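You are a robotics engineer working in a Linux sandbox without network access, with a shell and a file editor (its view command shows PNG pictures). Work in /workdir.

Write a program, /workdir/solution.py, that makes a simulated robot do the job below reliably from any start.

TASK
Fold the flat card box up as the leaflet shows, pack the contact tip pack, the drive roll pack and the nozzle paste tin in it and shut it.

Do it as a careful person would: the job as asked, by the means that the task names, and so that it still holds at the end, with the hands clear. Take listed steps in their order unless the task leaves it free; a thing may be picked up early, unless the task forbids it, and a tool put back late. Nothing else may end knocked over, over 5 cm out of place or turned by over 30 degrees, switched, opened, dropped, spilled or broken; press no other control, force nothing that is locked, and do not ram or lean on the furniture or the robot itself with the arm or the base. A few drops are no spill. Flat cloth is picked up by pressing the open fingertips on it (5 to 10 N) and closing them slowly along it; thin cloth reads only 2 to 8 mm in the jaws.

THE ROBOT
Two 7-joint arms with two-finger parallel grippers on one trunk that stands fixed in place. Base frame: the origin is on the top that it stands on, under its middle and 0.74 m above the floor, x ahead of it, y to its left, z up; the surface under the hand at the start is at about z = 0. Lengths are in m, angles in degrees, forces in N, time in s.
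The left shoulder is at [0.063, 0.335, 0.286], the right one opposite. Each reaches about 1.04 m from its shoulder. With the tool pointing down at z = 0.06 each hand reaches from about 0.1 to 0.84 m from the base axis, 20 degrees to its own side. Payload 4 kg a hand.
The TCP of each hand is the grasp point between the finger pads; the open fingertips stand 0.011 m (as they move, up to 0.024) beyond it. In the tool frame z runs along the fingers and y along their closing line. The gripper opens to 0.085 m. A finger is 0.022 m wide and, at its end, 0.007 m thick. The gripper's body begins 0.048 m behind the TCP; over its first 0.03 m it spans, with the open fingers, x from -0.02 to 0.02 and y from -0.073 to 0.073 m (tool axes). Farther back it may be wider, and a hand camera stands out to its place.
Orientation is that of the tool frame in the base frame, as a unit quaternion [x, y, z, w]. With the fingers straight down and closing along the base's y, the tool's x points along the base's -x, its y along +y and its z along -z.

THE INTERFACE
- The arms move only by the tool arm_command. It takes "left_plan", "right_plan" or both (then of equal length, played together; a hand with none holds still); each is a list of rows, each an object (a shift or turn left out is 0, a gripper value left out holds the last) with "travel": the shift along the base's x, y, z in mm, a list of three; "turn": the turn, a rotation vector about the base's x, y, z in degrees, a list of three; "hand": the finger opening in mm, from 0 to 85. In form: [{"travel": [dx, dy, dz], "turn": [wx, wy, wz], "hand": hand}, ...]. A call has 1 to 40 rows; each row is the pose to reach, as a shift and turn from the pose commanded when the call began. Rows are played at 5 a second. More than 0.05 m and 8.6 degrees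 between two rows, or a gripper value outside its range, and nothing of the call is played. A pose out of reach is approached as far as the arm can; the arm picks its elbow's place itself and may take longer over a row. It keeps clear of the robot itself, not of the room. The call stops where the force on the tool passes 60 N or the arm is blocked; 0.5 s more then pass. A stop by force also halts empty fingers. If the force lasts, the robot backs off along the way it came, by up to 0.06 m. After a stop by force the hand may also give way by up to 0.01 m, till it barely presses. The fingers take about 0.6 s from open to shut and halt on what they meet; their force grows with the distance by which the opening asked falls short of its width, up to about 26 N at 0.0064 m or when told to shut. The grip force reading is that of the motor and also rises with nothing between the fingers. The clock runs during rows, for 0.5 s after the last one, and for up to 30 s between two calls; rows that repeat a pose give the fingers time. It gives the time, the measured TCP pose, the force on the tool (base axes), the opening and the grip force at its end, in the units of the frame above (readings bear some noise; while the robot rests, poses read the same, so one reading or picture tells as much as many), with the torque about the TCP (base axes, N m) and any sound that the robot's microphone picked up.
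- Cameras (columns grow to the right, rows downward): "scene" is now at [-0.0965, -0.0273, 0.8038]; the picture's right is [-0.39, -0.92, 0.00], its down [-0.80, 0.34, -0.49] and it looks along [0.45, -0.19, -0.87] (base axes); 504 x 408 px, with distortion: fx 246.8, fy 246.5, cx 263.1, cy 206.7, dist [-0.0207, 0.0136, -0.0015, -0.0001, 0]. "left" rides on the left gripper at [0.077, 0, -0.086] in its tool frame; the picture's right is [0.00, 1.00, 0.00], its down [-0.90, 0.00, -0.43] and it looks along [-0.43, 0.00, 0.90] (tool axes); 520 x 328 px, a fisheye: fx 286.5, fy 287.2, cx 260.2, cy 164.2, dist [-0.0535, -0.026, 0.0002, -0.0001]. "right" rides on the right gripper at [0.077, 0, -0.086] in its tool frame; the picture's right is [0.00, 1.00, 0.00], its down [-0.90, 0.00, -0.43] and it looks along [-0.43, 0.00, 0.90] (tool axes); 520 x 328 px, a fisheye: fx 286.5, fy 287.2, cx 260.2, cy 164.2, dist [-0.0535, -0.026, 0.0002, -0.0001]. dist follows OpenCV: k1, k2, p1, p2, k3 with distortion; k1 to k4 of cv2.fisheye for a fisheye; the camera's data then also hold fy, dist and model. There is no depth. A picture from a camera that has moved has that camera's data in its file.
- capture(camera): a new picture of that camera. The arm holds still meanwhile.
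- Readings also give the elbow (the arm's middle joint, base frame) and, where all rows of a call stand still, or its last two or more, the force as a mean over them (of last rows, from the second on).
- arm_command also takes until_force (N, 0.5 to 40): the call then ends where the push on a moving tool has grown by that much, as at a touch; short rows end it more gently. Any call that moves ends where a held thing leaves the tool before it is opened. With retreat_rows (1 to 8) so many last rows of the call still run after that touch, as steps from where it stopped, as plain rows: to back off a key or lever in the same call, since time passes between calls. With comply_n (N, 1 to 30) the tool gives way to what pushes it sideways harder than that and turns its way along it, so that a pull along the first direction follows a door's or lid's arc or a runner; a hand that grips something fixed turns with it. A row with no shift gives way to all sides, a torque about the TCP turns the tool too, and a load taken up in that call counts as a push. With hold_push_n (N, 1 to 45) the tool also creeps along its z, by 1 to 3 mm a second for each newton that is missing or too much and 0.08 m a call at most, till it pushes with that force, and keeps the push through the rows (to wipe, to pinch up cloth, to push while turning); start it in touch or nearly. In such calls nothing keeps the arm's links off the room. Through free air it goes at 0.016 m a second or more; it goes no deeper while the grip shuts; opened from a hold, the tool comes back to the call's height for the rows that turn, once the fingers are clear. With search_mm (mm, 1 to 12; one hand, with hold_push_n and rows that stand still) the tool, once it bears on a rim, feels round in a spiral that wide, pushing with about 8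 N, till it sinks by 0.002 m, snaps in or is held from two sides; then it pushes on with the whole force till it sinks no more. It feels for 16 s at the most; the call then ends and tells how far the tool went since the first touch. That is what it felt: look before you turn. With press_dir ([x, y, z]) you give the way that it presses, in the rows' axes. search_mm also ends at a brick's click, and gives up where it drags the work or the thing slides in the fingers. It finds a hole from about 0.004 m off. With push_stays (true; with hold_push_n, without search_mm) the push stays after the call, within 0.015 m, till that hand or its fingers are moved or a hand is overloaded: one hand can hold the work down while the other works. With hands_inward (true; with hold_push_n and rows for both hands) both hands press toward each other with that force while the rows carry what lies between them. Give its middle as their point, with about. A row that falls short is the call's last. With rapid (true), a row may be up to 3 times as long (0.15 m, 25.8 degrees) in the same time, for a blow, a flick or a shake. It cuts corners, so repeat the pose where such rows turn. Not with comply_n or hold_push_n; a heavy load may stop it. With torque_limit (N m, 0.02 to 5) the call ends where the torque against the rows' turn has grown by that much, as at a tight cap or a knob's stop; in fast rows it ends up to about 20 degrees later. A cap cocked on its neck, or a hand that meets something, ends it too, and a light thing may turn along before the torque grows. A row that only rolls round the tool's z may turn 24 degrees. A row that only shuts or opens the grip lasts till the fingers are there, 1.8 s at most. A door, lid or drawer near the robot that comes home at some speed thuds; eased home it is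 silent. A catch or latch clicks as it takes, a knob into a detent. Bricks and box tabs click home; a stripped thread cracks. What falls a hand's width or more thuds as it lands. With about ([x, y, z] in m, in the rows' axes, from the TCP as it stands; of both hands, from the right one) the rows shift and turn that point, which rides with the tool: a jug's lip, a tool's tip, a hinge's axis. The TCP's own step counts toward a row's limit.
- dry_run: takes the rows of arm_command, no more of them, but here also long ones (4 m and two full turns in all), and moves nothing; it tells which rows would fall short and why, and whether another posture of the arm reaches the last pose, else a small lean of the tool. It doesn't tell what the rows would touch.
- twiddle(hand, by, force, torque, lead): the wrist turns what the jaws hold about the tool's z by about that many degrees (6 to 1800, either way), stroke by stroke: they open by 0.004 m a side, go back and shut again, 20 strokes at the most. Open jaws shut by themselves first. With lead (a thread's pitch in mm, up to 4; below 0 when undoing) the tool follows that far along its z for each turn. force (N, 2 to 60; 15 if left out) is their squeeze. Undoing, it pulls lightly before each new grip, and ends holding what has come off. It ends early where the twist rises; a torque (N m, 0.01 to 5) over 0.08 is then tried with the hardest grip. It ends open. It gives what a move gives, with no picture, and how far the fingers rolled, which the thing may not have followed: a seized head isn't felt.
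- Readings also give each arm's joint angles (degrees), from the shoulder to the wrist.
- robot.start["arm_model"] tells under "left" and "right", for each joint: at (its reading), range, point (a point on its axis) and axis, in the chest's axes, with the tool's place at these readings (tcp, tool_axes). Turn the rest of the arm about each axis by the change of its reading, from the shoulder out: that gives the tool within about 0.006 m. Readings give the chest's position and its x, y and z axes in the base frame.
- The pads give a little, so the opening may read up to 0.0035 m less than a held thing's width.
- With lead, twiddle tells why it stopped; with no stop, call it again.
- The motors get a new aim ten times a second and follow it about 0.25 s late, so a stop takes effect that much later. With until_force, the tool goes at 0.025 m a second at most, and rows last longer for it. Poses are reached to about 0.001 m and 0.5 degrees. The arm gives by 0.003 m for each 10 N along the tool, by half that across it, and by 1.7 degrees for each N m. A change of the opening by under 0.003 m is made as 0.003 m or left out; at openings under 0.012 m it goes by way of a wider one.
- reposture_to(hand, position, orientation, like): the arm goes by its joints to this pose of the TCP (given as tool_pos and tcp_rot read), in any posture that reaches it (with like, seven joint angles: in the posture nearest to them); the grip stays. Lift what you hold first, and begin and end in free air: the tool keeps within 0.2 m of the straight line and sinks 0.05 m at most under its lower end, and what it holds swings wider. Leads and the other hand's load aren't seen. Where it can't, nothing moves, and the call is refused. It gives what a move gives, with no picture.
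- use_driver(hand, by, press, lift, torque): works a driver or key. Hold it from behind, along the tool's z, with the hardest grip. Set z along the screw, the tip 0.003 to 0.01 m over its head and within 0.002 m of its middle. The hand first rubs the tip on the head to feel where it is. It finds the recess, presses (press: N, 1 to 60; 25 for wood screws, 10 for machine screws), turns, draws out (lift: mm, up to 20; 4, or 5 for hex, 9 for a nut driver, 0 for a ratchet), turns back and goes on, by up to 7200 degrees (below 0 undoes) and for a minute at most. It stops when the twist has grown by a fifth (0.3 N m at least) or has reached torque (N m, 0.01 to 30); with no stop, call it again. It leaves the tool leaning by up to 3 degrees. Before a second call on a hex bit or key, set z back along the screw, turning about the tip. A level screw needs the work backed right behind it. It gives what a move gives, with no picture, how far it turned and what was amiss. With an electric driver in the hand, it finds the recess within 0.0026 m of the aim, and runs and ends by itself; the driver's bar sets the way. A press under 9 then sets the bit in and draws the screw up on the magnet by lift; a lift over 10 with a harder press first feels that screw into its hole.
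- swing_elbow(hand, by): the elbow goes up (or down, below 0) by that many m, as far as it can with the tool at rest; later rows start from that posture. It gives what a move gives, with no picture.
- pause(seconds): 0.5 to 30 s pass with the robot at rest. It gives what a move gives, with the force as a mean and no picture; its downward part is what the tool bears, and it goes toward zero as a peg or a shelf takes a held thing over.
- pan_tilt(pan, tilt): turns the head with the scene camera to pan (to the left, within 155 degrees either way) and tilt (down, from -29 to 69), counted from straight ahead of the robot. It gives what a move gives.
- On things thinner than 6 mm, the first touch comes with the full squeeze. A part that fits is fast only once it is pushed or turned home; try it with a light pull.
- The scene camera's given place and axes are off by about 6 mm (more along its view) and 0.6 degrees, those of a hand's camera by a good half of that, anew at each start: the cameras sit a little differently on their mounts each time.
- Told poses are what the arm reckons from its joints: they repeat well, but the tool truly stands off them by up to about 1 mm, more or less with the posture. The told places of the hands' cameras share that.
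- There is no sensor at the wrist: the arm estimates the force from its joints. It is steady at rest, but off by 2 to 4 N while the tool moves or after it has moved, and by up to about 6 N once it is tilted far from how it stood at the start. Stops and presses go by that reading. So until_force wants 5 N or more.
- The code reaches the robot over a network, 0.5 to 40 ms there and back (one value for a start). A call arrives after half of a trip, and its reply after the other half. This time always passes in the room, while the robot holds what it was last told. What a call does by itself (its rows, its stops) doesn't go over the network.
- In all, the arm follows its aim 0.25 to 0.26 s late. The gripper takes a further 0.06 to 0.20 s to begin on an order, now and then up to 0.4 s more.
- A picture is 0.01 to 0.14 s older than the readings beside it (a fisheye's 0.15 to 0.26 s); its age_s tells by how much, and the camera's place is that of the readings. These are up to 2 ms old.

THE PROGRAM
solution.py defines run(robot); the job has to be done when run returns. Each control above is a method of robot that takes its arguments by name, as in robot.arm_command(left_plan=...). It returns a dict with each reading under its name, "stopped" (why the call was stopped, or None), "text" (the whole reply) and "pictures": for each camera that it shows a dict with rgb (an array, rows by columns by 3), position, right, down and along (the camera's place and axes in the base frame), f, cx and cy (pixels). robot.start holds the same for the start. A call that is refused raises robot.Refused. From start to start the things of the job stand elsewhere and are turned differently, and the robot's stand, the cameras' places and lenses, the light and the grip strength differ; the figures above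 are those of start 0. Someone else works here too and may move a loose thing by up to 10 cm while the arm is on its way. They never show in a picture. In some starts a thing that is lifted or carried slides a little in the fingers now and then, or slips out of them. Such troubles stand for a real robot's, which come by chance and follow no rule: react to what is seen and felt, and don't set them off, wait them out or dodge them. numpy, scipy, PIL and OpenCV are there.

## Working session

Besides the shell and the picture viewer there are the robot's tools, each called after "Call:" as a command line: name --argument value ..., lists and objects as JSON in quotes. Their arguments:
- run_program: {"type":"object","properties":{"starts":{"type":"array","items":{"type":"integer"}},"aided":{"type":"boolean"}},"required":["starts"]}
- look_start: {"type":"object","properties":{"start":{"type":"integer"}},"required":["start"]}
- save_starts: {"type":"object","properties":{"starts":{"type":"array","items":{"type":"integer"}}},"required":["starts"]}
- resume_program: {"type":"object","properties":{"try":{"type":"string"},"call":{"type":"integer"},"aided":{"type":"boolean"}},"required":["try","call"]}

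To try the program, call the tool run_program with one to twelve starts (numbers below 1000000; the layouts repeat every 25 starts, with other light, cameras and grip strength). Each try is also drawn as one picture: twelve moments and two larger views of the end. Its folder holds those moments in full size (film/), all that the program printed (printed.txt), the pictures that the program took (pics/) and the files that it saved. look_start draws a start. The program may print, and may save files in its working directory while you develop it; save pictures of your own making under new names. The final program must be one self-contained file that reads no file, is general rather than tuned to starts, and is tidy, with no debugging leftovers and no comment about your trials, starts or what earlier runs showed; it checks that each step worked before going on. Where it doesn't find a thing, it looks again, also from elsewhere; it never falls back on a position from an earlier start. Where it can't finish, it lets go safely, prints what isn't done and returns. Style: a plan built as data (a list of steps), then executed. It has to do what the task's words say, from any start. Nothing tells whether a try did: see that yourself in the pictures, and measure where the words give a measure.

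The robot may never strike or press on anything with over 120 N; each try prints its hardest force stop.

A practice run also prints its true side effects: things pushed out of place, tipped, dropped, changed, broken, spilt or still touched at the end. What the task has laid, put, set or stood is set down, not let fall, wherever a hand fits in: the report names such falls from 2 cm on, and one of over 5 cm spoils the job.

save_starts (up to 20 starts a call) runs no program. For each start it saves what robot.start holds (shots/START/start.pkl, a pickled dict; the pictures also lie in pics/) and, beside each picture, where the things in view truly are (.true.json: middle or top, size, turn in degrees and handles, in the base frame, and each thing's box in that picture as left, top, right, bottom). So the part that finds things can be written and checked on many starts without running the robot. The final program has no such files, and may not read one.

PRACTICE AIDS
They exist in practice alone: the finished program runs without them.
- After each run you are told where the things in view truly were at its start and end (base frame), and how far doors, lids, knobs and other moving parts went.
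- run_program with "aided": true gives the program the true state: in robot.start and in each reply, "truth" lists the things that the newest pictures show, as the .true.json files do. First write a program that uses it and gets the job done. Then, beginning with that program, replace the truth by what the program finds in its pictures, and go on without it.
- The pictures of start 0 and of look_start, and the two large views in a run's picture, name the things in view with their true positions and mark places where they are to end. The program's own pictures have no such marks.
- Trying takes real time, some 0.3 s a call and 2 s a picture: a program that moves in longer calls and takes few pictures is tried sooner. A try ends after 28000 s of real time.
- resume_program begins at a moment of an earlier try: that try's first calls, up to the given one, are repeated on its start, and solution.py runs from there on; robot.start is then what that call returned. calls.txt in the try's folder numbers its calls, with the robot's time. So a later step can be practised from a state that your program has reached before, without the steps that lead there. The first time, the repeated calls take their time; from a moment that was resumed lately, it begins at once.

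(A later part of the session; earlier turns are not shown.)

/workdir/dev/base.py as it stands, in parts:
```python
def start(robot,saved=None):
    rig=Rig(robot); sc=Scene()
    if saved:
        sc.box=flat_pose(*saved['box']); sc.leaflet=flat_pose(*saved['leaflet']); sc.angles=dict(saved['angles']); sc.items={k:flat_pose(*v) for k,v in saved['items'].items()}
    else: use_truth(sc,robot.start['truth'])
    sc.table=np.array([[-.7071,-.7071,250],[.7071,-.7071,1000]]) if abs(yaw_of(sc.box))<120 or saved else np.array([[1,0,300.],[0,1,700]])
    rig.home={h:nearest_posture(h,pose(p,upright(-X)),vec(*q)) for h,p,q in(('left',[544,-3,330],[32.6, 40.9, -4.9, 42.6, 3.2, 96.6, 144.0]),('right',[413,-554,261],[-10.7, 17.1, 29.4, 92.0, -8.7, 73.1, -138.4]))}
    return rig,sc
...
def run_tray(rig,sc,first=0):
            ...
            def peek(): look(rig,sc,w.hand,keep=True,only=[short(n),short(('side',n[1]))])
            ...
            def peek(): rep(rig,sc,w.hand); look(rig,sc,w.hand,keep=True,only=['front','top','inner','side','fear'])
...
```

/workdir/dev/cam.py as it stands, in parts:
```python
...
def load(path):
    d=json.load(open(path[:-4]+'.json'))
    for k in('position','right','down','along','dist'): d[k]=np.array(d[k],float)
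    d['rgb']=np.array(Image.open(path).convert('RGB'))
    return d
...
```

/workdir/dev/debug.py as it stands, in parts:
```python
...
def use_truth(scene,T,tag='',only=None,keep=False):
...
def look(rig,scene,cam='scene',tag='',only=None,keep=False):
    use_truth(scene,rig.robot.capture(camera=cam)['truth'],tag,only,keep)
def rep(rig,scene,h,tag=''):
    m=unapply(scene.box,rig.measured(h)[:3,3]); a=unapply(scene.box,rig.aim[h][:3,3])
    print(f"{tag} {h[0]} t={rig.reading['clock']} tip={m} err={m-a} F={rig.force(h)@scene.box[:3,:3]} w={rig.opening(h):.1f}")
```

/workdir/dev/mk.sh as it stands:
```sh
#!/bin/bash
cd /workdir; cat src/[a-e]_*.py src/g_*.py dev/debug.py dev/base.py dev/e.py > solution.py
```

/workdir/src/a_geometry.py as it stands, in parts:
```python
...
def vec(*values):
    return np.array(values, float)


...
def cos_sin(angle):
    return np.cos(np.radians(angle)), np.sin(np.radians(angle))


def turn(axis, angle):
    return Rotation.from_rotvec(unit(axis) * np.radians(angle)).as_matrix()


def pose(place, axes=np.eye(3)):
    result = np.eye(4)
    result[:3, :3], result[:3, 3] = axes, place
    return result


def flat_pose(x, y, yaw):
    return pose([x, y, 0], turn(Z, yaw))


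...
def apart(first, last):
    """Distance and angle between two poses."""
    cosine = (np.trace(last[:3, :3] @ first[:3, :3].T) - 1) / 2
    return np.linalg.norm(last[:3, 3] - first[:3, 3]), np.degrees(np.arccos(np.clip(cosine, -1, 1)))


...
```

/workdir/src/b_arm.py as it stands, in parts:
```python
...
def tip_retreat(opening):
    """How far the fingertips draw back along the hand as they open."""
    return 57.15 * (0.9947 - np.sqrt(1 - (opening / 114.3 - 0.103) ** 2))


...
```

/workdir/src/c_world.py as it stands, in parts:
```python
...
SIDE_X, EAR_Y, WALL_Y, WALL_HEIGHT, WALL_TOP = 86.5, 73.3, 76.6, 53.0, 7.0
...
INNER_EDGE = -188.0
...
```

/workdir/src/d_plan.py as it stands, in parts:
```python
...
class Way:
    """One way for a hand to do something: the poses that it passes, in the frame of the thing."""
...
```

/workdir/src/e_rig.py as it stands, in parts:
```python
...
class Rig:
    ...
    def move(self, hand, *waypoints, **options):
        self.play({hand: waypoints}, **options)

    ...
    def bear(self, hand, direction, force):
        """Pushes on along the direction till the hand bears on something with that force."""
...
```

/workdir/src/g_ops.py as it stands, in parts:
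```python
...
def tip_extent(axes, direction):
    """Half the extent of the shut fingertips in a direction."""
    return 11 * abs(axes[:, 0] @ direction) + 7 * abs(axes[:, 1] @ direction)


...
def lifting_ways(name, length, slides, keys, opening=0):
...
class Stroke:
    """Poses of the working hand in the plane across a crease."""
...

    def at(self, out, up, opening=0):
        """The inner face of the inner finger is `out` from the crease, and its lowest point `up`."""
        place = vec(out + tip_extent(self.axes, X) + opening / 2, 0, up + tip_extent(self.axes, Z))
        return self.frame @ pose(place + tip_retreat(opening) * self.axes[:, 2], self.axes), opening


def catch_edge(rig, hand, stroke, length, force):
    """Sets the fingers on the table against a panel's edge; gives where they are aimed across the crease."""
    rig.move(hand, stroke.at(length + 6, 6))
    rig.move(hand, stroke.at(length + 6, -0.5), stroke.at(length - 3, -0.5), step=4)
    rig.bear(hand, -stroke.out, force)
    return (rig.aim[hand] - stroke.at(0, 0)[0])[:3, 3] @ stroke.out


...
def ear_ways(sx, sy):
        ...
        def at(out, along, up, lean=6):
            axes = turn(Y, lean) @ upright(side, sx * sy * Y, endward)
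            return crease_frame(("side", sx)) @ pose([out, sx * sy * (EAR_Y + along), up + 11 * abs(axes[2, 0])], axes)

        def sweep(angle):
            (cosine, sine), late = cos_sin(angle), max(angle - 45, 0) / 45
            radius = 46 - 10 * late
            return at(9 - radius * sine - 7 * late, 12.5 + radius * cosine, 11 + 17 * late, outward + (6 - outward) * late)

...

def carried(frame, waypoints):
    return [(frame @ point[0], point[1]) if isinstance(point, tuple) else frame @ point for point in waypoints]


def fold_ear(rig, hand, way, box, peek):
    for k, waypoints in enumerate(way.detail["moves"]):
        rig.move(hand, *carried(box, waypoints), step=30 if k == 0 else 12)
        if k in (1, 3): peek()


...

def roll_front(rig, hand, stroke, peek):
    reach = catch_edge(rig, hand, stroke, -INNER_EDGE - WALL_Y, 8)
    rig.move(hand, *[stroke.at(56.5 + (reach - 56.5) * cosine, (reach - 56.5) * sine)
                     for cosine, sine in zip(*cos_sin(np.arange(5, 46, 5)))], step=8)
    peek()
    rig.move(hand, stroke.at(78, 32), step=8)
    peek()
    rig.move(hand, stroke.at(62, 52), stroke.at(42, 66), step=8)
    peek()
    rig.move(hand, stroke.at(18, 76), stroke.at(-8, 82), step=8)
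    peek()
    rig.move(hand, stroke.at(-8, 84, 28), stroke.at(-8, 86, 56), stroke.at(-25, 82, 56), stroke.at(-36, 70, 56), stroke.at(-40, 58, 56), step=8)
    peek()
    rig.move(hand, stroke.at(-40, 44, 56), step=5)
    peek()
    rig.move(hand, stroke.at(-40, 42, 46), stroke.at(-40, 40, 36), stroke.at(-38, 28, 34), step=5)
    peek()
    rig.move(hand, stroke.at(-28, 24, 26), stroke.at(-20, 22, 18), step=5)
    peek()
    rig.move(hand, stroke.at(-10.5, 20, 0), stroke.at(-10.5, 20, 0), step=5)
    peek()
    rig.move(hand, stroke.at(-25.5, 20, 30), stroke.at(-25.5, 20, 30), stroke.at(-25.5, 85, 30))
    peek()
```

Call:
resume_program --try "runs/026_start12" --call 129 --aided true

```text
start 12: the program ran to its end; ended at 277 s after 12 calls; force stops 0; side effects: spares box is still touched; picture: runs/027_start12/film.png
truly, at the start (base frame, m): flat card box middle [0.281, -0.35, 0.002], turned 39.0 degrees; contact tip pack middle [0.43, -0.714, 0.009], turned -146.0 degrees; flat card box inside top [0.28, -0.348, 0.003], turned 39.0 degrees; drive roll pack middle [0.392, -0.583, 0.009], turned -179.0 degrees; nozzle paste tin middle [0.612, -0.626, 0.01], turned -98.0 degrees; leaflet middle [0.491, -0.063, 0.133], turned -47.0 degrees; flat card box inner wall middle [0.383, -0.476, 0.002], turned to -0.0 degrees (shut 90.0, open 0.0); flat card box wall top middle [0.365, -0.453, 0.002], turned to -0.0 degrees (shut 90.0, open 0.0); flat card box front wall middle [0.346, -0.43, 0.002], turned to -0.0 degrees (shut 90.0, open 0.0); flat card box right front ear middle [0.434, -0.358, 0.002], turned to -0.0 degrees (shut 90.0, open 0.0); flat card box left front ear middle [0.258, -0.5, 0.002], turned to -0.0 degrees (shut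 90.0, open 0.0); flat card box right side middle [0.369, -0.278, 0.002], turned to -0.0 degrees (shut 90.0, open 0.0); flat card box left side middle [0.193, -0.421, 0.002], turned to -0.0 degrees (shut 90.0, open 0.0); flat card box right back ear middle [0.305, -0.199, 0.002], turned to 0.0 degrees (shut 90.0, open 0.0)
truly, at the end (base frame, m): flat card box middle [0.34, -0.366, 0.002], turned 98.0 degrees; flat card box inside top [0.338, -0.367, 0.003], turned 98.0 degrees; drive roll pack middle [0.392, -0.583, 0.009], turned -179.0 degrees; nozzle paste tin middle [0.612, -0.626, 0.01], turned -98.0 degrees; flat card box left back ear middle [0.267, -0.44, 0.031], turned to 72.3 degrees (shut 90.0, open 0.0); flat card box right front ear middle [0.422, -0.28, 0.033], turned to 46.7 degrees (shut 90.0, open 0.0); flat card box left side middle [0.352, -0.456, 0.028], turned to 82.4 degrees (shut 90.0, open 0.0); flat card box back wall middle [0.237, -0.381, 0.002], turned to 0.2 degrees (shut 90.0, open 0.0); flat card box wall top middle [0.472, -0.348, 0.002], turned to 0.0 degrees (shut 90.0, open 0.0); flat card box inner wall middle [0.501, -0.343, 0.002], turned to 0.0 degrees (shut 90.0, open 0.0); flat card box front wall middle [0.442, -0.352, 0.002], turned to 0.2 degrees (shut 90.0, open 0.0); flat card box left front ear middle [0.419, -0.417, 0.032], turned to 92.6 degrees (shut 90.0, open 0.0); flat card box right back ear middle [0.242, -0.309, 0.034], turned to 57.8 degrees (shut 90.0, open 0.0); flat card box right side middle [0.326, -0.273, 0.027], turned to 72.4 degrees (shut 90.0, open 0.0); flat card box lid middle [0.14, -0.395, 0.002], turned to -0.2 degrees (shut 90.0, open 0.0); flat card box left lid wing middle [0.152, -0.497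, 0.002], turned to 0.1 degrees (shut 90.0, open 0.0)
truly, parts that move: flat card box inner wall turns from 90 (shut) to 0 (open) degrees: -0 at the start, -0 to -0 on the way, 0 at the end; flat card box wall top turns from 90 (shut) to 0 (open) degrees: -0 at the start, -0 to -0 on the way, 0 at the end; flat card box front wall turns from 90 (shut) to 0 (open) degrees: -0 at the start, -0 to 0.3 on the way, 0.2 at the end; flat card box right front ear turns from 90 (shut) to 0 (open) degrees: -0 at the start, -1 to 88.5 on the way, 46.7 at the end; flat card box left front ear turns from 90 (shut) to 0 (open) degrees: -0 at the start, -0.6 to 172.1 on the way, 92.6 at the end; flat card box right side turns from 90 (shut) to 0 (open) degrees: -0 at the start, -0 to 89.9 on the way, 72.4 at the end; flat card box left side turns from 90 (shut) to 0 (open) degrees: -0 at the start, -0 to 89.9 on the way, 82.4 at the end; flat card box right back ear turns from 90 (shut) to 0 (open) degrees: 0 at the start, -1 to 107.6 on the way, 57.8 at the end
  look  Lbear=72 Lfear=93 Lside=82 MOVED [ -2.6 -60.4] 18 tilt 0 Rbear=58 Rfear=88 Rside=77
[  -0.1 -171.7   -0.2] 97.92829550701546 98.00000000000001
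 r t=270.1 tip=[-50.1  44.8   4.5] err=[0. 0. 0.] F=[ 2.3  1.7 27.7] w=0.0
 l t=270.1 tip=[ 52.5 -85.9  27.7] err=[0. 0. 0.] F=[ 0.  -0.5 -1.5] w=0.0
 l t=271.9 tip=[ 82.7 -86.5  25.8] err=[ 0.2 -0.5  0.1] F=[ 0.1 -1.2 -0.6] w=60.5
  look  Rbear=58 Rside=72
 l t=272.8 tip=[ 83.3 -96.7  26.1] err=[-0.1 -0.2  0.4] F=[-0.8 -0.7 -2.2] w=60.5
 r t=272.8 tip=[-50.1  44.7   4.5] err=[-0.  -0.1  0. ] F=[ 2.   1.9 27.6] w=0.0
  look  Rbear=58 Rside=72
 l t=273.8 tip=[  85.5 -108.6   26. ] err=[ 0.  -0.1  0.3] F=[ 0.2  0.1 -0.4] w=60.5
 r t=273.8 tip=[-50.2  44.7   4.5] err=[-0.1 -0.1  0. ] F=[ 2.   1.7 27.4] w=0.0
  look  Rbear=58 Rside=72
 l t=274.6 tip=[  89.5 -117.5   25.8] err=[0.1 0.9 0.1] F=[-0.7 -0.7 -1. ] w=60.5
 r t=274.6 tip=[-50.2  44.7   4.5] err=[-0.1 -0.1  0. ] F=[ 2.   1.7 27.4] w=0.0
  look  Rbear=58 Rside=72
 l t=275.9 tip=[  90.6 -126.2   25.8] err=[0.2 0.3 0.1] F=[ 1.1 -0.1  0.5] w=36.3
 r t=275.9 tip=[-50.2  44.7   4.5] err=[-0.1 -0.1  0. ] F=[ 1.9  1.6 27.5] w=0.0
  look  Rbear=58 Rside=72
 l t=277.1 tip=[  88.5 -132.3   25.8] err=[0.1 0.1 0.1] F=[-0.8  1.1 -0.1] w=0.0
 r t=277.1 tip=[-50.2  44.7   4.5] err=[-0.1 -0.1  0. ] F=[ 1.9  1.6 27.4] w=0.0
  look  Rbear=58 Rside=72
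```

Call:
resume_program --try "runs/026_start12" --call 99 --aided true

```text
start 12: the program ran to its end; ended at 223 s after 12 calls; force stops 0; side effects: spares box is still touched; picture: runs/028_start12/film.png
truly, at the start (base frame, m): flat card box middle [0.281, -0.35, 0.002], turned 39.0 degrees; contact tip pack middle [0.43, -0.714, 0.009], turned -146.0 degrees; flat card box inside top [0.28, -0.348, 0.003], turned 39.0 degrees; drive roll pack middle [0.392, -0.583, 0.009], turned -179.0 degrees; nozzle paste tin middle [0.612, -0.626, 0.01], turned -98.0 degrees; leaflet middle [0.491, -0.063, 0.133], turned -47.0 degrees; flat card box inner wall middle [0.383, -0.476, 0.002], turned to -0.0 degrees (shut 90.0, open 0.0); flat card box wall top middle [0.365, -0.453, 0.002], turned to -0.0 degrees (shut 90.0, open 0.0); flat card box front wall middle [0.346, -0.43, 0.002], turned to -0.0 degrees (shut 90.0, open 0.0); flat card box right front ear middle [0.434, -0.358, 0.002], turned to -0.0 degrees (shut 90.0, open 0.0); flat card box left front ear middle [0.258, -0.5, 0.002], turned to -0.0 degrees (shut 90.0, open 0.0); flat card box right side middle [0.369, -0.278, 0.002], turned to -0.0 degrees (shut 90.0, open 0.0); flat card box left side middle [0.193, -0.421, 0.002], turned to -0.0 degrees (shut 90.0, open 0.0); flat card box right back ear middle [0.305, -0.199, 0.002], turned to 0.0 degrees (shut 90.0, open 0.0)
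truly, at the end (base frame, m): flat card box middle [0.344, -0.366, 0.002], turned 102.0 degrees; flat card box inside top [0.342, -0.366, 0.003], turned 102.0 degrees; drive roll pack middle [0.392, -0.583, 0.009], turned -179.0 degrees; nozzle paste tin middle [0.612, -0.626, 0.01], turned -98.0 degrees; flat card box left side middle [0.363, -0.454, 0.028], turned to 82.4 degrees (shut 90.0, open 0.0); flat card box left front ear middle [0.427, -0.41, 0.032], turned to 92.9 degrees (shut 90.0, open 0.0); flat card box left back ear middle [0.277, -0.444, 0.031], turned to 72.4 degrees (shut 90.0, open 0.0); flat card box right back ear middle [0.224, -0.297, 0.027], turned to -1.0 degrees (shut 90.0, open 0.0); flat card box front wall middle [0.445, -0.344, 0.002], turned to 0.2 degrees (shut 90.0, open 0.0); flat card box back wall middle [0.243, -0.387, 0.002], turned to 0.1 degrees (shut 90.0, open 0.0); flat card box right side middle [0.325, -0.276, 0.028], turned to 79.2 degrees (shut 90.0, open 0.0); flat card box wall top middle [0.474, -0.338, 0.002], turned to 0.0 degrees (shut 90.0, open 0.0); flat card box right lid wing middle [0.123, -0.309, 0.002], turned to 0.0 degrees (shut 90.0, open 0.0); flat card box inner wall middle [0.503, -0.332, 0.002], turned to 0.0 degrees (shut 90.0, open 0.0); flat card box right front ear middle [0.425, -0.254, 0.028], turned to -1.0 degrees (shut 90.0, open 0.0); flat card box left lid wing middle [0.165, -0.509, 0.002], turned to 0.1 degrees (shut 90.0, open 0.0)
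truly, parts that move: flat card box inner wall turns from 90 (shut) to 0 (open) degrees: -0 at the start, -0 to -0 on the way, 0 at the end; flat card box wall top turns from 90 (shut) to 0 (open) degrees: -0 at the start, -0 to -0 on the way, 0 at the end; flat card box front wall turns from 90 (shut) to 0 (open) degrees: -0 at the start, -0 to 0.3 on the way, 0.2 at the end; flat card box right front ear turns from 90 (shut) to 0 (open) degrees: -0 at the start, -1 to -0 on the way, -1 at the end; flat card box left front ear turns from 90 (shut) to 0 (open) degrees: -0 at the start, -0.6 to 172.1 on the way, 92.9 at the end; flat card box right side turns from 90 (shut) to 0 (open) degrees: -0 at the start, -0 to 89.9 on the way, 79.2 at the end; flat card box left side turns from 90 (shut) to 0 (open) degrees: -0 at the start, -0 to 84.5 on the way, 82.4 at the end; flat card box right back ear turns from 90 (shut) to 0 (open) degrees: 0 at the start, -1 to 0 on the way, -1 at the end
  look  Lbear=72 Lfear=93 Lside=82 MOVED [ -1.9 -64.3] 22 tilt 0 Rside=79
[70.2 45.1 63.8] 101.8489588104304 102.0
 r t=216.2 tip=[-53.7  -0.3   4.5] err=[0. 0. 0.] F=[ 1.2  2.3 21.8] w=0.0
 l t=216.2 tip=[127.5 130.8  79.9] err=[0. 0. 0.] F=[ 0.9 -1.1 -0.5] w=0.0
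 l t=217.9 tip=[155.9 130.9  71.8] err=[-0.5  0.1  0.1] F=[ 1.1  0.1 -1.5] w=60.1
  look  Rside=79
 l t=218.7 tip=[157.1 120.5  71.9] err=[-0.3  0.2  0.4] F=[-0.4 -0.9 -0.6] w=60.1
 r t=218.7 tip=[-53.7  -0.3   4.5] err=[0. 0. 0.] F=[ 1.2  2.2 21.8] w=0.0
  look  Rside=79
 l t=219.7 tip=[159.7 108.7  71.7] err=[0.4 0.5 0.6] F=[-0.6 -1.  -1.2] w=60.1
 r t=219.7 tip=[-53.7  -0.3   4.5] err=[0. 0. 0.] F=[ 1.2  2.2 21.9] w=0.0
  look  Rside=79
 l t=220.5 tip=[163.2  98.7  70.5] err=[-0.   0.5  0.2] F=[ 0.6 -1.8 -0.4] w=60.1
 r t=220.5 tip=[-53.7  -0.3   4.5] err=[0. 0. 0.] F=[ 1.2  2.1 21.7] w=0.0
  look  Rside=79
 l t=221.8 tip=[164.1  90.1  70.5] err=[-0.  -0.2  0.4] F=[ 0.2  0.4 -1. ] w=35.9
 r t=221.8 tip=[-53.7  -0.4   4.5] err=[-0.  -0.1  0. ] F=[ 1.1  2.2 21.8] w=0.0
  look  Rside=79
 l t=223.1 tip=[162.2  84.4  70.6] err=[-0.   0.1  0. ] F=[ 0.5  0.2 -0.9] w=0.0
 r t=223.1 tip=[-53.7  -0.4   4.5] err=[-0.  -0.1  0. ] F=[ 1.2  2.1 21.8] w=0.0
  look  Rside=79
```

```bash
cd /workdir; grep capture runs/026_start12/calls.txt | tr '\n' ';'; python3 -c "
import json,glob
for f in sorted(glob.glob('runs/026_start12/pics/*.json')):
    d=json.load(open(f)); print(f[-14:-5],d.get('time_s'),end='; ')"
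```

```text
17 42.6 s capture;26 58.9 s capture;41 89.8 s capture;52 119.3 s capture;65 146.6 s capture;68 150.5 s capture;71 154.5 s capture;84 185.1 s capture;87 189.0 s capture;90 193.7 s capture;103 221.4 s capture;106 226.0 s capture;109 230.0 s capture;118 244.7 s capture;129 270.1 s capture;132 274.0 s capture;135 278.3 s capture;152 309.3 s capture;154 310.3 s capture;156 312.5 s capture;158 314.7 s capture;160 317.7 s capture;162 318.9 s capture;164 320.9 s capture;166 322.0 s capture;168 323.0 s capture;170 325.2 s capture;171 325.2 s capture;056_right None; /071_left None; 087_right None; 091_right None; 094_right None; 110_right None; 113_right None; 117_right None; /132_left None; /135_left None; /139_left None; 149_right None; /162_left None; /165_left None; /168_left None; 187_right None; 189_right None; 191_right None; 193_right None; 195_right None; 198_right None; 200_right None; 202_right None; 204_right None; 206_right None; 207_scene None; 
```

Call:
resume_program --try "runs/026_start12" --call 103 --aided true

```text
start 12: the program ran to its end; ended at 229 s after 12 calls; force stops 0; side effects: spares box is still touched; spares box right back ear is still touched; picture: runs/029_start12/film.png
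truly, at the start (base frame, m): flat card box middle [0.281, -0.35, 0.002], turned 39.0 degrees; contact tip pack middle [0.43, -0.714, 0.009], turned -146.0 degrees; flat card box inside top [0.28, -0.348, 0.003], turned 39.0 degrees; drive roll pack middle [0.392, -0.583, 0.009], turned -179.0 degrees; nozzle paste tin middle [0.612, -0.626, 0.01], turned -98.0 degrees; leaflet middle [0.491, -0.063, 0.133], turned -47.0 degrees; flat card box inner wall middle [0.383, -0.476, 0.002], turned to -0.0 degrees (shut 90.0, open 0.0); flat card box wall top middle [0.365, -0.453, 0.002], turned to -0.0 degrees (shut 90.0, open 0.0); flat card box front wall middle [0.346, -0.43, 0.002], turned to -0.0 degrees (shut 90.0, open 0.0); flat card box right front ear middle [0.434, -0.358, 0.002], turned to -0.0 degrees (shut 90.0, open 0.0); flat card box left front ear middle [0.258, -0.5, 0.002], turned to -0.0 degrees (shut 90.0, open 0.0); flat card box right side middle [0.369, -0.278, 0.002], turned to -0.0 degrees (shut 90.0, open 0.0); flat card box left side middle [0.193, -0.421, 0.002], turned to -0.0 degrees (shut 90.0, open 0.0); flat card box right back ear middle [0.305, -0.199, 0.002], turned to 0.0 degrees (shut 90.0, open 0.0)
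truly, at the end (base frame, m): flat card box middle [0.366, -0.367, 0.002], turned 88.0 degrees; flat card box inside top [0.365, -0.367, 0.003], turned 88.0 degrees; drive roll pack middle [0.392, -0.583, 0.009], turned -179.0 degrees; nozzle paste tin middle [0.612, -0.626, 0.01], turned -98.0 degrees; flat card box right back ear middle [0.303, -0.306, 0.03], turned to 106.2 degrees (shut 90.0, open 0.0); flat card box left side middle [0.364, -0.457, 0.028], turned to 82.3 degrees (shut 90.0, open 0.0); flat card box left front ear middle [0.437, -0.43, 0.032], turned to 92.7 degrees (shut 90.0, open 0.0); flat card box left back ear middle [0.283, -0.427, 0.032], turned to 72.3 degrees (shut 90.0, open 0.0); flat card box right side middle [0.369, -0.279, 0.028], turned to 86.6 degrees (shut 90.0, open 0.0); flat card box back wall middle [0.263, -0.365, 0.002], turned to 0.1 degrees (shut 90.0, open 0.0); flat card box front wall middle [0.47, -0.37, 0.002], turned to 0.1 degrees (shut 90.0, open 0.0); flat card box right lid wing middle [0.165, -0.26, 0.002], turned to 0.1 degrees (shut 90.0, open 0.0); flat card box lid middle [0.165, -0.362, 0.002], turned to -0.1 degrees (shut 90.0, open 0.0); flat card box wall top middle [0.5, -0.371, 0.002], turned to 0.0 degrees (shut 90.0, open 0.0); flat card box inner wall middle [0.529, -0.372, 0.002], turned to 0.0 degrees (shut 90.0, open 0.0); flat card box right front ear middle [0.471, -0.281, 0.028], turned to -1.0 degrees (shut 90.0, open 0.0)
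truly, parts that move: flat card box inner wall turns from 90 (shut) to 0 (open) degrees: -0 at the start, -0 to -0 on the way, 0 at the end; flat card box wall top turns from 90 (shut) to 0 (open) degrees: -0 at the start, -0 to -0 on the way, 0 at the end; flat card box front wall turns from 90 (shut) to 0 (open) degrees: -0 at the start, -0 to 0.2 on the way, 0.1 at the end; flat card box right front ear turns from 90 (shut) to 0 (open) degrees: -0 at the start, -1 to -0 on the way, -1 at the end; flat card box left front ear turns from 90 (shut) to 0 (open) degrees: -0 at the start, -0 to 92.9 on the way, 92.7 at the end; flat card box right side turns from 90 (shut) to 0 (open) degrees: -0 at the start, -0 to 86.6 on the way, 86.6 at the end; flat card box left side turns from 90 (shut) to 0 (open) degrees: -0 at the start, -0 to 82.4 on the way, 82.3 at the end; flat card box right back ear turns from 90 (shut) to 0 (open) degrees: 0 at the start, -1 to 106.2 on the way, 106.2 at the end
  look  Lbear=72 Lfear=93 Lside=82 MOVED [ -1.9 -64.3] 22 tilt 0 Rbear=91 Rside=77
[-3.6 -0.1  0.5] 101.94882753192775 102.0
 r t=221.4 tip=[-53.4  -0.5   4.6] err=[0. 0. 0.] F=[ 1.4  2.6 24.4] w=0.0
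 l t=221.4 tip=[49.1 85.6 28.6] err=[0. 0. 0.] F=[ 1.2  1.8 -0.9] w=0.0
 l t=223.2 tip=[79.7 85.2 26. ] err=[ 0.6 -0.3 -0.6] F=[-0.4  0.4 -1.6] w=60.1
  look  Rbear=90 Rside=58
 l t=224.0 tip=[80.6 76.9 26.5] err=[ 0.5  1.8 -0. ] F=[ 0.6  2.4 -1.9] w=60.1
 r t=224.0 tip=[-54.4  -2.5   4.6] err=[-1. -2. -0.] F=[ 1.5  0.1 24.4] w=0.0
  look  MOVED [-1.  -4.9] -2 tilt 0 Rbear=93 Rside=59
 l t=225.0 tip=[82.2 67.3 26.6] err=[0.2 4.2 0.1] F=[0.5 6.5 0.7] w=60.5
 r t=225.0 tip=[-55.1  -4.    4.6] err=[-1.7 -3.4 -0. ] F=[ 1.7 -3.5 22.7] w=0.0
  look  MOVED [-1.9 -8.8] -5 tilt 0 Rbear=96 Rside=60
 l t=225.8 tip=[86.  55.1 25.8] err=[ 0.   2.  -0.6] F=[ 0.8  2.6 -1.8] w=60.1
 r t=225.8 tip=[-55.2  -4.7   4.4] err=[-1.8 -4.2 -0.2] F=[ 2.1 -4.6 22.1] w=0.0
  look  MOVED [ -1.9 -13.9] -8 tilt 0 Rbear=101 Rside=59
 l t=227.3 tip=[86.8 48.  28.1] err=[-0.2  2.9  1.7] F=[1.8 3.6 1.7] w=36.3
 r t=227.3 tip=[-56.1  -4.9   4.6] err=[-2.7 -4.4 -0. ] F=[ 0.5 -4.2 22.3] w=0.0
  look  MOVED [ -3.7 -17.6] -11 tilt 0 Rbear=102 Rside=69
 l t=228.6 tip=[85.  41.4 26.6] err=[0.  2.3 0.2] F=[ 2.1  4.6 -0.9] w=0.0
 r t=228.6 tip=[-57.   -5.6   4.4] err=[-3.6 -5.1 -0.3] F=[-1.8 -5.4 21.6] w=0.0
  look  MOVED [ -5.6 -21.3] -14 tilt 0 Rbear=106 Rside=87
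```

```bash
cd /workdir
python3 - <<'E'
import re
s=open('src/g_ops.py').read()
a=s.index('    def at(self, out, up, opening=0):'); b=s.index('def catch_edge')
s=s[:a]+'''    def at(self, out, up, opening=0, lean=0):
        """The back of the inner finger is `out` from the crease and its tip `up`; the wrist leans outward."""
        tilt = turn(Y, lean)
        axes = tilt @ self.axes
        place = vec(out, 0, up + tip_extent(self.axes, Z)) + (7 + opening / 2) * tilt[:, 0] + tip_retreat(opening) * axes[:, 2]
        return self.frame @ pose(place, axes), opening


'''+s[b:]
a=s.index('        def sweep(angle):'); b=s.index('def carried')
s=s[:a]+'''        def sweep(angle, opening=0):
            (cosine, sine), late = cos_sin(angle), np.clip((angle - 35) / 30, 0, 1)
            radius = 46 - 4 * late
            return at(9 - radius * sine - 7 * late + opening / 2, 12.5 + radius * cosine, 11 + 13 * late,
                      outward + (6 - outward) * late), opening

        shut = (at(2, -34, 26), 0)
        moves = [
            [(at(44, 58, 80, outward), 0), at(24, 58, 12, outward)],
            [sweep(angle) for angle in range(0, 66, 13)],
            [sweep(65, opening) for opening in (14, 28, 42, 56, 70, 70)],
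            [sweep(80, 70), sweep(90, 70), at(-3, 2, 25), at(0, -10, 26), (at(2, -20, 26), 60), (at(4, -28, 26), 36), shut, shut, shut],
            [(at(2, -34, 26), 36), at(2, -34, 26), at(-4, -36, 36), at(-17, -36, 34), at(-8, -36, 50), at(-2, -36, 85)]]
        keys = [moves[0][0][0], moves[0][1], sweep(45)[0], sweep(90, 70)[0], shut[0], moves[-1][-1]]
        ways.append(Way(np.array(keys), 40, cost, {"moves": moves}))
    return ways


'''+s[b:]
a=s.index('def roll_front')
s=s[:a]+'''def roll_front(rig, hand, stroke, peek):
    reach = catch_edge(rig, hand, stroke, -INNER_EDGE - WALL_Y, 8)
    arc = [stroke.at(reach * cosine, reach * sine) for cosine, sine in zip(*cos_sin(np.arange(3, 55, 3)))]
    for part in (arc[:8], arc[8:], [stroke.at(30, 86)], [stroke.at(-12, 86)],
                 [stroke.at(-20, 86, 14, 4), stroke.at(-28, 83, 30, 8), stroke.at(-34, 79, 44, 12), stroke.at(-38, 74, 58, 15), stroke.at(-38, 74, 58, 15)],
                 [stroke.at(-43, 60, 58, 15)], [stroke.at(-44, 52, 48, 15), stroke.at(-43, 46, 40, 15)],
                 [stroke.at(-38, 34, 32, 12)], [stroke.at(-30, 25, 24, 6), stroke.at(-23, 21, 17, 2)],
                 [stroke.at(-10.5, 20, 0), stroke.at(-10.5, 20, 0)],
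                 [stroke.at(-25.5, 20, 30), stroke.at(-25.5, 20, 30), stroke.at(-25.5, 85, 30)]):
        rig.move(hand, *part, step=8)
        peek()
'''
s=s.replace("if k in (1, 3): peek()","if k in (2, 3): peek()")
open('src/g_ops.py','w').write(s)
E
cat > dev/e.py <<'E'
def run(robot):
    rig,sc=start(robot,S); sc.angles={('side',1):80,('side',-1):82}
    if robot.start['clock']>1: use_truth(sc,robot.start['truth'])
    run_tray(rig,sc,2); look(rig,sc)
E
bash dev/mk.sh; grep -n "capture" runs/022_start12/calls.txt | head -5
```

```text
17:17 42.6 s capture
26:26 58.9 s capture
41:41 89.8 s capture
48:48 99.2 s capture
56:56 110.6 s capture
```

Call:
resume_program --try "runs/022_start12" --call 41 --aided true

```text
start 12: the program ran to its end; ended at 274 s after 106 calls; force stops 0; side effects: spares box is still touched; picture: runs/030_start12/film.png
truly, at the start (base frame, m): flat card box middle [0.281, -0.35, 0.002], turned 39.0 degrees; contact tip pack middle [0.43, -0.714, 0.009], turned -146.0 degrees; flat card box inside top [0.28, -0.348, 0.003], turned 39.0 degrees; drive roll pack middle [0.392, -0.583, 0.009], turned -179.0 degrees; nozzle paste tin middle [0.612, -0.626, 0.01], turned -98.0 degrees; leaflet middle [0.491, -0.063, 0.133], turned -47.0 degrees; flat card box inner wall middle [0.383, -0.476, 0.002], turned to -0.0 degrees (shut 90.0, open 0.0); flat card box wall top middle [0.365, -0.453, 0.002], turned to -0.0 degrees (shut 90.0, open 0.0); flat card box front wall middle [0.346, -0.43, 0.002], turned to -0.0 degrees (shut 90.0, open 0.0); flat card box right front ear middle [0.434, -0.358, 0.002], turned to -0.0 degrees (shut 90.0, open 0.0); flat card box left front ear middle [0.258, -0.5,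 0.002], turned to -0.0 degrees (shut 90.0, open 0.0); flat card box right side middle [0.369, -0.278, 0.002], turned to -0.0 degrees (shut 90.0, open 0.0); flat card box left side middle [0.193, -0.421, 0.002], turned to -0.0 degrees (shut 90.0, open 0.0); flat card box right back ear middle [0.305, -0.199, 0.002], turned to 0.0 degrees (shut 90.0, open 0.0)
truly, at the end (base frame, m): flat card box middle [0.309, -0.359, 0.002], turned 92.0 degrees; flat card box inside top [0.307, -0.359, 0.003], turned 92.0 degrees; drive roll pack middle [0.392, -0.583, 0.009], turned -179.0 degrees; nozzle paste tin middle [0.612, -0.626, 0.01], turned -98.0 degrees; flat card box right back ear middle [0.235, -0.299, 0.033], turned to 93.1 degrees (shut 90.0, open 0.0); flat card box right side middle [0.306, -0.268, 0.028], turned to 80.0 degrees (shut 90.0, open 0.0); flat card box back wall middle [0.205, -0.362, 0.002], turned to 0.2 degrees (shut 90.0, open 0.0); flat card box left front ear middle [0.384, -0.418, 0.032], turned to 90.2 degrees (shut 90.0, open 0.0); flat card box right front ear middle [0.379, -0.295, 0.033], turned to 91.9 degrees (shut 90.0, open 0.0); flat card box front wall middle [0.412, -0.356, 0.002], turned to 0.3 degrees (shut 90.0, open 0.0); flat card box left back ear middle [0.238, -0.422, 0.032], turned to 91.8 degrees (shut 90.0, open 0.0); flat card box wall top middle [0.442, -0.355, 0.002], turned to -0.3 degrees (shut 90.0, open 0.0); flat card box left side middle [0.311, -0.449, 0.028], turned to 82.3 degrees (shut 90.0, open 0.0); flat card box inner wall middle [0.471, -0.354, 0.002], turned to -0.3 degrees (shut 90.0, open 0.0); flat card box lid middle [0.107, -0.365, 0.002], turned to -0.2 degrees (shut 90.0, open 0.0); flat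 card box right lid wing middle [0.101, -0.263, 0.002], turned to 0.0 degrees (shut 90.0, open 0.0)
truly, parts that move: flat card box inner wall turns from 90 (shut) to 0 (open) degrees: -0 at the start, -0.3 to -0 on the way, -0.3 at the end; flat card box wall top turns from 90 (shut) to 0 (open) degrees: -0 at the start, -0.3 to -0 on the way, -0.3 at the end; flat card box front wall turns from 90 (shut) to 0 (open) degrees: -0 at the start, -0 to 0.3 on the way, 0.3 at the end; flat card box right front ear turns from 90 (shut) to 0 (open) degrees: -0 at the start, -1 to 172.1 on the way, 91.9 at the end; flat card box left front ear turns from 90 (shut) to 0 (open) degrees: -0 at the start, -0.6 to 172.1 on the way, 90.2 at the end; flat card box right side turns from 90 (shut) to 0 (open) degrees: -0 at the start, -0 to 90 on the way, 80 at the end; flat card box left side turns from 90 (shut) to 0 (open) degrees: -0 at the start, -0 to 85.1 on the way, 82.3 at the end; flat card box right back ear turns from 90 (shut) to 0 (open) degrees: 0 at the start, -1 to 172.1 on the way, 93.1 at the end
3.  0.9] 0 tilt 0 Rbear=172 Rside=84
  look ear Lbear=92 Lfear=90 Lside=82 MOVED [3.  0.9] 0 tilt 0 Rbear=93 Rside=80
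pair keep 0.76 left [ 110.5 -131.3   14.2] [-0.3  0.2 -0.9]
  look  Rfear=69 Rside=75
  look  Rfear=172 Rside=83
  look ear Lbear=92 Lfear=90 Lside=82 Rbear=93 Rfear=92 Rside=80
SAVED {'box': [308.0, -356.0, 92.0], 'leaflet': [491.0, -63.0, -47.0], 'angles': {('side', 1): 80, ('side', -1): 82, ('ear', 1, 1): 93, ('ear', -1, 1): 92, ('ear', -1, -1): 90, ('ear', 1, -1): 90}, 'items': {'contact tip pack': [430.0, -714.0, -146.0], 'drive roll pack': [392.0, -583.0, -179.0], 'nozzle paste tin': [612.0, -626.0, -98.0]}}
pair 0.79 right [ -15. -202.    3.] [ 0.2  0.  -1. ] hold [50.  45.   5.3] [-0.1  0.1 -1. ]
 r t=257.6 tip=[ -14.7 -178.8   45.1] err=[ 0.3  1.1 -0. ] F=[ 0.5 -1.7  1.3] w=0.0
  look  Lfear=90 Lside=82 MOVED [-2.   0.1] 0 tilt 0 Rfear=92 Rside=80
 r t=260.1 tip=[ -15.2 -145.2   88.1] err=[-0.2  0.4  0.6] F=[ 0.7 -1.4  0.1] w=0.0
  look  Lfear=90 Lside=82 MOVED [-3.   0.1] 0 tilt 0 Rfear=92 Rside=80
 r t=261.5 tip=[ -15.3 -113.8   88.4] err=[-0.3 -0.2  0.1] F=[ 0.5 -2.3 -0.3] w=0.0
  look  Lfear=90 Lside=82 MOVED [-3.   0.1] 0 tilt 0 Rfear=92 Rside=80
 r t=263.3 tip=[-15.2 -71.5  88.6] err=[-0.2  0.1  0.3] F=[ 0.6 -2.1  0. ] w=0.0
  look  Lfear=90 Lside=82 MOVED [-3.   0.1] 0 tilt 0 Rfear=92 Rside=80
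 r t=265.3 tip=[-13.8 -72.4  62.5] err=[ 0.3 -0.2 -0.1] F=[ 1.6 -1.5  0.8] w=58.0
  look  Lfear=90 Lside=82 MOVED [-3.   0.1] 0 tilt 0 Rfear=92 Rside=80
 r t=266.3 tip=[-13.6 -66.7  48.8] err=[0.5 0.5 0.2] F=[ 0.2 -1.6  0.5] w=58.0
  look  Lfear=90 Lside=82 MOVED [-3.  -0.9] 0 tilt 0 Rfear=92 Rside=80
 r t=267.3 tip=[-14.  -59.2  40.4] err=[0.7 0.1 0.5] F=[ 1.6 -1.9 -0.2] w=39.9
  look  Lfear=90 Lside=82 MOVED [-3.  -0.9] 0 tilt 0 Rfear=92 Rside=80
 r t=268.3 tip=[-15.7 -60.5  31.5] err=[-0.8  0.4  0.6] F=[ 0.7 -0.2  0.6] w=31.9
  look  Lfear=90 Lside=82 MOVED [-3.  -0.9] 0 tilt 0 Rfear=92 Rside=80
 r t=269.4 tip=[-15.1 -68.5  23.2] err=[-0.   0.6  0.3] F=[-0.  -0.3  1.4] w=16.8
  look  Lfear=90 Lside=82 MOVED [-3.  -0.9] 0 tilt 0 Rfear=92 Rside=80
 r t=270.4 tip=[-14.7 -73.1  22.4] err=[ 0.3 -0.   0.1] F=[-0.1 -1.   1.2] w=0.0
  look  Lfear=90 Lside=82 MOVED [-3.  -0.9] 0 tilt 0 Rfear=92 Rside=80
 r t=273.6 tip=[-15.  -73.8  87.6] err=[-0.  -0.7  0.7] F=[ 0.7 -0.9 -0.1] w=30.0
  look  Lfear=90 Lside=82 MOVED [-3.  -0.9] 0 tilt 0 Rfear=92 Rside=80
  look  Lbear=92 Lfear=90 Lside=82 MOVED [-3.  -0.9] 0 tilt 0 Rbear=93 Rfear=92 Rside=80
```

```bash
cd /workdir; tail -32 runs/030_start12/calls.txt | head -12 | tr '\n' ';'; head -20 runs/030_start12/printed.txt
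```

```text
116 247.0 s reposture_to;117 248.2 s arm_command;118 249.4 s arm_command;119 250.3 s arm_command;120 251.3 s arm_command;121 252.4 s arm_command;122 253.9 s arm_command;123 254.7 s arm_command;124 255.4 s arm_command;125 257.6 s arm_command;126 257.6 s capture;127 260.1 s arm_command;  look  Lside=82 Rside=80
slide left 0.92 [  3.9 -24.7   0. ] 10
  look slid Lside=82 Rside=80
pair 0.22 right [-110.5  131.3   13.4] [ 0.4  0.1 -0.9] hold [50.  45.   5.3] [-0.2  0.  -1. ]
  look  Lbear=74 Lside=80 MOVED [-4.  -0.9] 0 tilt 0
  look  Lbear=172 Lside=85 MOVED [-4.1 -2.9] 1 tilt 0
  look ear Lbear=92 Lside=82 MOVED [-4.1 -2.9] 1 tilt 0 Rside=79
pair keep 0.89 right [-110.5 -131.3   12. ] [ 0.3  0.  -1. ]
  look  Lfear=70 Lside=78
  look  Lfear=172 Lside=84 MOVED [-2.   1.1] -1 tilt 0
  look ear Lbear=92 Lfear=90 Lside=82 MOVED [-2.   1.1] -1 tilt 0 Rside=79
pair 0.9 left [110.5 131.3  12. ] [-0.3  0.  -1. ] hold [-50.    0.    5.3] [ 0.   0.2 -1. ]
  look  MOVED [3.  0.9] 0 tilt 0 Rbear=74 Rside=74
  look  MOVED [3.  0.9] 0 tilt 0 Rbear=172 Rside=84
  look ear Lbear=92 Lfear=90 Lside=82 MOVED [3.  0.9] 0 tilt 0 Rbear=93 Rside=80
pair keep 0.76 left [ 110.5 -131.3   14.2] [-0.3  0.2 -0.9]
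  look  Rfear=69 Rside=75
  look  Rfear=172 Rside=83
  look ear Lbear=92 Lfear=90 Lside=82 Rbear=93 Rfear=92 Rside=80
SAVED {'box': [308.0, -356.0, 92.0], 'leaflet': [491.0, -63.0, -47.0], 'angles': {('side', 1): 80, ('side', -1): 82, ('ear', 1, 1): 93, ('ear', -1, 1): 92, ('ear', -1, -1): 90, ('ear', 1, -1): 90}, 'items': {'contact tip pack': [430.0, -714.0, -146.0], 'drive roll pack': [392.0, -583.0, -179.0], 'nozzle paste tin': [612.0, -626.0, -98.0]}}
```

```bash
cd /workdir
cat > dev/e.py <<'E'
def run(robot):
    rig,sc=start(robot,S); sc.box=flat_pose(308,-356,92)
    h='right'
    w=min(lifting_ways('front',111.4,(0,-15,15),[]),key=lambda w:sum(apart(sc.box@w.poses[1],rig.aim[h])))
    st=Stroke(w,sc.box); L=111.4
    rig.move(h,st.at(L+6,6)); rep(rig,sc,h); rep(rig,sc,'left')
    for o,u in ((L+6,2),(L+6,1),(L+6,0),(L+6,-1),(L+6,-2),(L+3,-.5),(L,-.5),(L-3,-.5),(L-6,-.5),(L-8,-.5),(L-8,1),(L-8,3),(L-8,5),(L-8,8),(L-8.5,14)):
        rig.move(h,st.at(o,u),step=4); rep(rig,sc,h,f'{o-L:.0f} {u}')
    look(rig,sc,h,keep=True)
E
bash dev/mk.sh
```

```text
(no output)
```

Call:
resume_program --try "runs/030_start12" --call 121 --aided true

```text
start 12: the program ran to its end; ended at 264 s after 17 calls; force stops 0; side effects: spares box is still touched; spares box inner is still touched; picture: runs/031_start12/film.png
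truly, at the start (base frame, m): flat card box middle [0.281, -0.35, 0.002], turned 39.0 degrees; contact tip pack middle [0.43, -0.714, 0.009], turned -146.0 degrees; flat card box inside top [0.28, -0.348, 0.003], turned 39.0 degrees; drive roll pack middle [0.392, -0.583, 0.009], turned -179.0 degrees; nozzle paste tin middle [0.612, -0.626, 0.01], turned -98.0 degrees; leaflet middle [0.491, -0.063, 0.133], turned -47.0 degrees; flat card box inner wall middle [0.383, -0.476, 0.002], turned to -0.0 degrees (shut 90.0, open 0.0); flat card box wall top middle [0.365, -0.453, 0.002], turned to -0.0 degrees (shut 90.0, open 0.0); flat card box front wall middle [0.346, -0.43, 0.002], turned to -0.0 degrees (shut 90.0, open 0.0); flat card box right front ear middle [0.434, -0.358, 0.002], turned to -0.0 degrees (shut 90.0, open 0.0); flat card box left front ear middle [0.258, -0.5, 0.002], turned to -0.0 degrees (shut 90.0, open 0.0); flat card box right side middle [0.369, -0.278, 0.002], turned to -0.0 degrees (shut 90.0, open 0.0); flat card box left side middle [0.193, -0.421, 0.002], turned to -0.0 degrees (shut 90.0, open 0.0); flat card box right back ear middle [0.305, -0.199, 0.002], turned to 0.0 degrees (shut 90.0, open 0.0)
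truly, at the end (base frame, m): flat card box middle [0.308, -0.359, 0.002], turned 91.0 degrees; flat card box inside top [0.306, -0.359, 0.003], turned 91.0 degrees; drive roll pack middle [0.392, -0.583, 0.009], turned -179.0 degrees; nozzle paste tin middle [0.612, -0.626, 0.01], turned -98.0 degrees; flat card box right back ear middle [0.235, -0.299, 0.033], turned to 93.1 degrees (shut 90.0, open 0.0); flat card box inner wall middle [0.469, -0.356, 0.012], turned to 3.7 degrees (shut 90.0, open 0.0); flat card box right side middle [0.306, -0.268, 0.028], turned to 80.0 degrees (shut 90.0, open 0.0); flat card box wall top middle [0.441, -0.356, 0.006], turned to 4.1 degrees (shut 90.0, open 0.0); flat card box back wall middle [0.204, -0.362, 0.002], turned to 0.2 degrees (shut 90.0, open 0.0); flat card box front wall middle [0.411, -0.357, 0.004], turned to 4.5 degrees (shut 90.0, open 0.0); flat card box right front ear middle [0.378, -0.295, 0.033], turned to 91.9 degrees (shut 90.0, open 0.0); flat card box left back ear middle [0.237, -0.422, 0.032], turned to 91.8 degrees (shut 90.0, open 0.0); flat card box left front ear middle [0.382, -0.419, 0.032], turned to 90.2 degrees (shut 90.0, open 0.0); flat card box left side middle [0.31, -0.449, 0.028], turned to 82.3 degrees (shut 90.0, open 0.0); flat card box lid middle [0.106, -0.364, 0.002], turned to -0.1 degrees (shut 90.0, open 0.0); flat card box right lid wing middle [0.101, -0.262, 0.002], turned to 0.0 degrees (shut 90.0, open 0.0)
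truly, parts that move: flat card box inner wall turns from 90 (shut) to 0 (open) degrees: -0 at the start, -0 to 3.7 on the way, 3.7 at the end; flat card box wall top turns from 90 (shut) to 0 (open) degrees: -0 at the start, -0 to 4.1 on the way, 4.1 at the end; flat card box front wall turns from 90 (shut) to 0 (open) degrees: -0 at the start, -0 to 4.5 on the way, 4.5 at the end; flat card box right front ear turns from 90 (shut) to 0 (open) degrees: -0 at the start, -1 to 172.1 on the way, 91.9 at the end; flat card box left front ear turns from 90 (shut) to 0 (open) degrees: -0 at the start, -0.6 to 172.1 on the way, 90.2 at the end; flat card box right side turns from 90 (shut) to 0 (open) degrees: -0 at the start, -0 to 90 on the way, 80 at the end; flat card box left side turns from 90 (shut) to 0 (open) degrees: -0 at the start, -0 to 85.1 on the way, 82.3 at the end; flat card box right back ear turns from 90 (shut) to 0 (open) degrees: 0 at the start, -1 to 172.1 on the way, 93.1 at the end
 r t=253.2 tip=[ -14.9 -201.     8.1] err=[ 0.1  0.  -0.2] F=[ 1.2 -1.3  0.2] w=0.0
 l t=253.2 tip=[47.7 44.7  4.2] err=[-0.1  0.   0. ] F=[ 7.7  1.6 23.6] w=0.0
6 2 r t=253.9 tip=[ -14.2 -200.4    4.5] err=[0.8 0.6 0.2] F=[ 1.2 -0.8  0.5] w=0.0
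6 1 r t=254.6 tip=[ -14.5 -200.5    3.5] err=[0.5 0.5 0.2] F=[ 2.1 -1.8  0.3] w=0.0
6 0 r t=255.4 tip=[ -14.5 -200.6    2.8] err=[0.5 0.4 0.5] F=[ 1.5 -1.4  0.1] w=0.0
6 -1 r t=256.1 tip=[ -14.6 -200.9    2.3] err=[0.4 0.1 1. ] F=[ 1.  -1.4  1.9] w=0.0
6 -2 r t=256.8 tip=[ -14.7 -201.     2. ] err=[0.3 0.  1.7] F=[ 1.2 -0.4  5. ] w=0.0
3 -0.5 r t=257.6 tip=[ -14.4 -198.     2.2] err=[0.6 0.  0.4] F=[ 1.4 -1.1  1.2] w=0.0
0 -0.5 r t=258.3 tip=[ -14.4 -194.9    2.2] err=[0.6 0.1 0.4] F=[-0.3 -1.  -0.6] w=0.0
-3 -0.5 r t=259.1 tip=[ -14.5 -193.3    2.6] err=[ 0.5 -1.3  0.8] F=[ 0.9 -3.5  0.4] w=0.0
-6 -0.5 r t=259.8 tip=[ -15.3 -192.6    3.1] err=[-0.3 -3.6  1.3] F=[ 0.2 -8.   1. ] w=0.0
-8 -0.5 r t=260.5 tip=[ -15.8 -192.2    3.9] err=[-0.8 -5.2  2.1] F=[-0.2 -9.1  1.8] w=0.0
-8 1 r t=261.3 tip=[ -16.2 -191.8    4.8] err=[-1.2 -4.8  1.5] F=[-0.8 -8.7  1.1] w=0.0
-8 3 r t=262.0 tip=[ -16.2 -191.6    7. ] err=[-1.2 -4.6  1.7] F=[-1.  -8.4  0.7] w=0.0
-8 5 r t=262.8 tip=[ -16.3 -191.5    8.8] err=[-1.3 -4.5  1.5] F=[-1.7 -8.6 -0.4] w=0.0
-8 8 r t=263.5 tip=[ -16.5 -191.1   12.3] err=[-1.5 -4.1  2. ] F=[-1.7 -8.4 -0.6] w=0.0
-8 14 r t=264.4 tip=[ -16.5 -190.1   18.3] err=[-1.5 -3.6  2. ] F=[-3.1 -6.6 -0.6] w=0.0
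  look  Lbear=92 Lfear=90 Lside=82 MOVED [-3.   0.1] -1 tilt 0 Rbear=93 Rfear=92 Rside=80 front=4 inner=4 top=4
```

```bash
cd /workdir
python3 - <<'E'
s=open('src/g_ops.py').read()
s=s.replace("""    rig.move(hand, stroke.at(length + 6, 6))
    rig.move(hand, stroke.at(length + 6, -0.5), stroke.at(length - 3, -0.5), step=4)
    rig.bear(hand, -stroke.out, force)
    return (rig.aim[hand] - stroke.at(0, 0)[0])[:3, 3] @ stroke.out
""","""    rig.move(hand, stroke.at(length + 6, 6))
    rig.move(hand, stroke.at(length + 6, -1.5), stroke.at(length - 1, -2), stroke.at(length - 5, -3.5), step=4)
    rig.bear(hand, -stroke.out, force)
    return (rig.aim[hand] - stroke.at(0, 0)[0])[:3, 3] @ stroke.out
""")
s=s.replace("-INNER_EDGE - WALL_Y, 8)","-INNER_EDGE - WALL_Y, 12)").replace("np.arange(3, 55, 3)","np.arange(0, 55, 3)")
open('src/g_ops.py','w').write(s)
E
cat > dev/e.py <<'E'
def run(robot):
    rig,sc=start(robot,S); sc.box=flat_pose(308,-356,92)
    h='right'
    w=min(lifting_ways('front',111.4,(0,-15,15),[]),key=lambda w:sum(apart(sc.box@w.poses[1],rig.aim[h])))
    def peek(): rep(rig,sc,h); look(rig,sc,h,keep=True,only=['front','top','inner','side','fear'])
    roll_front(rig,h,Stroke(w,sc.box),peek)
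E
bash dev/mk.sh
```

```text
(no output)
```

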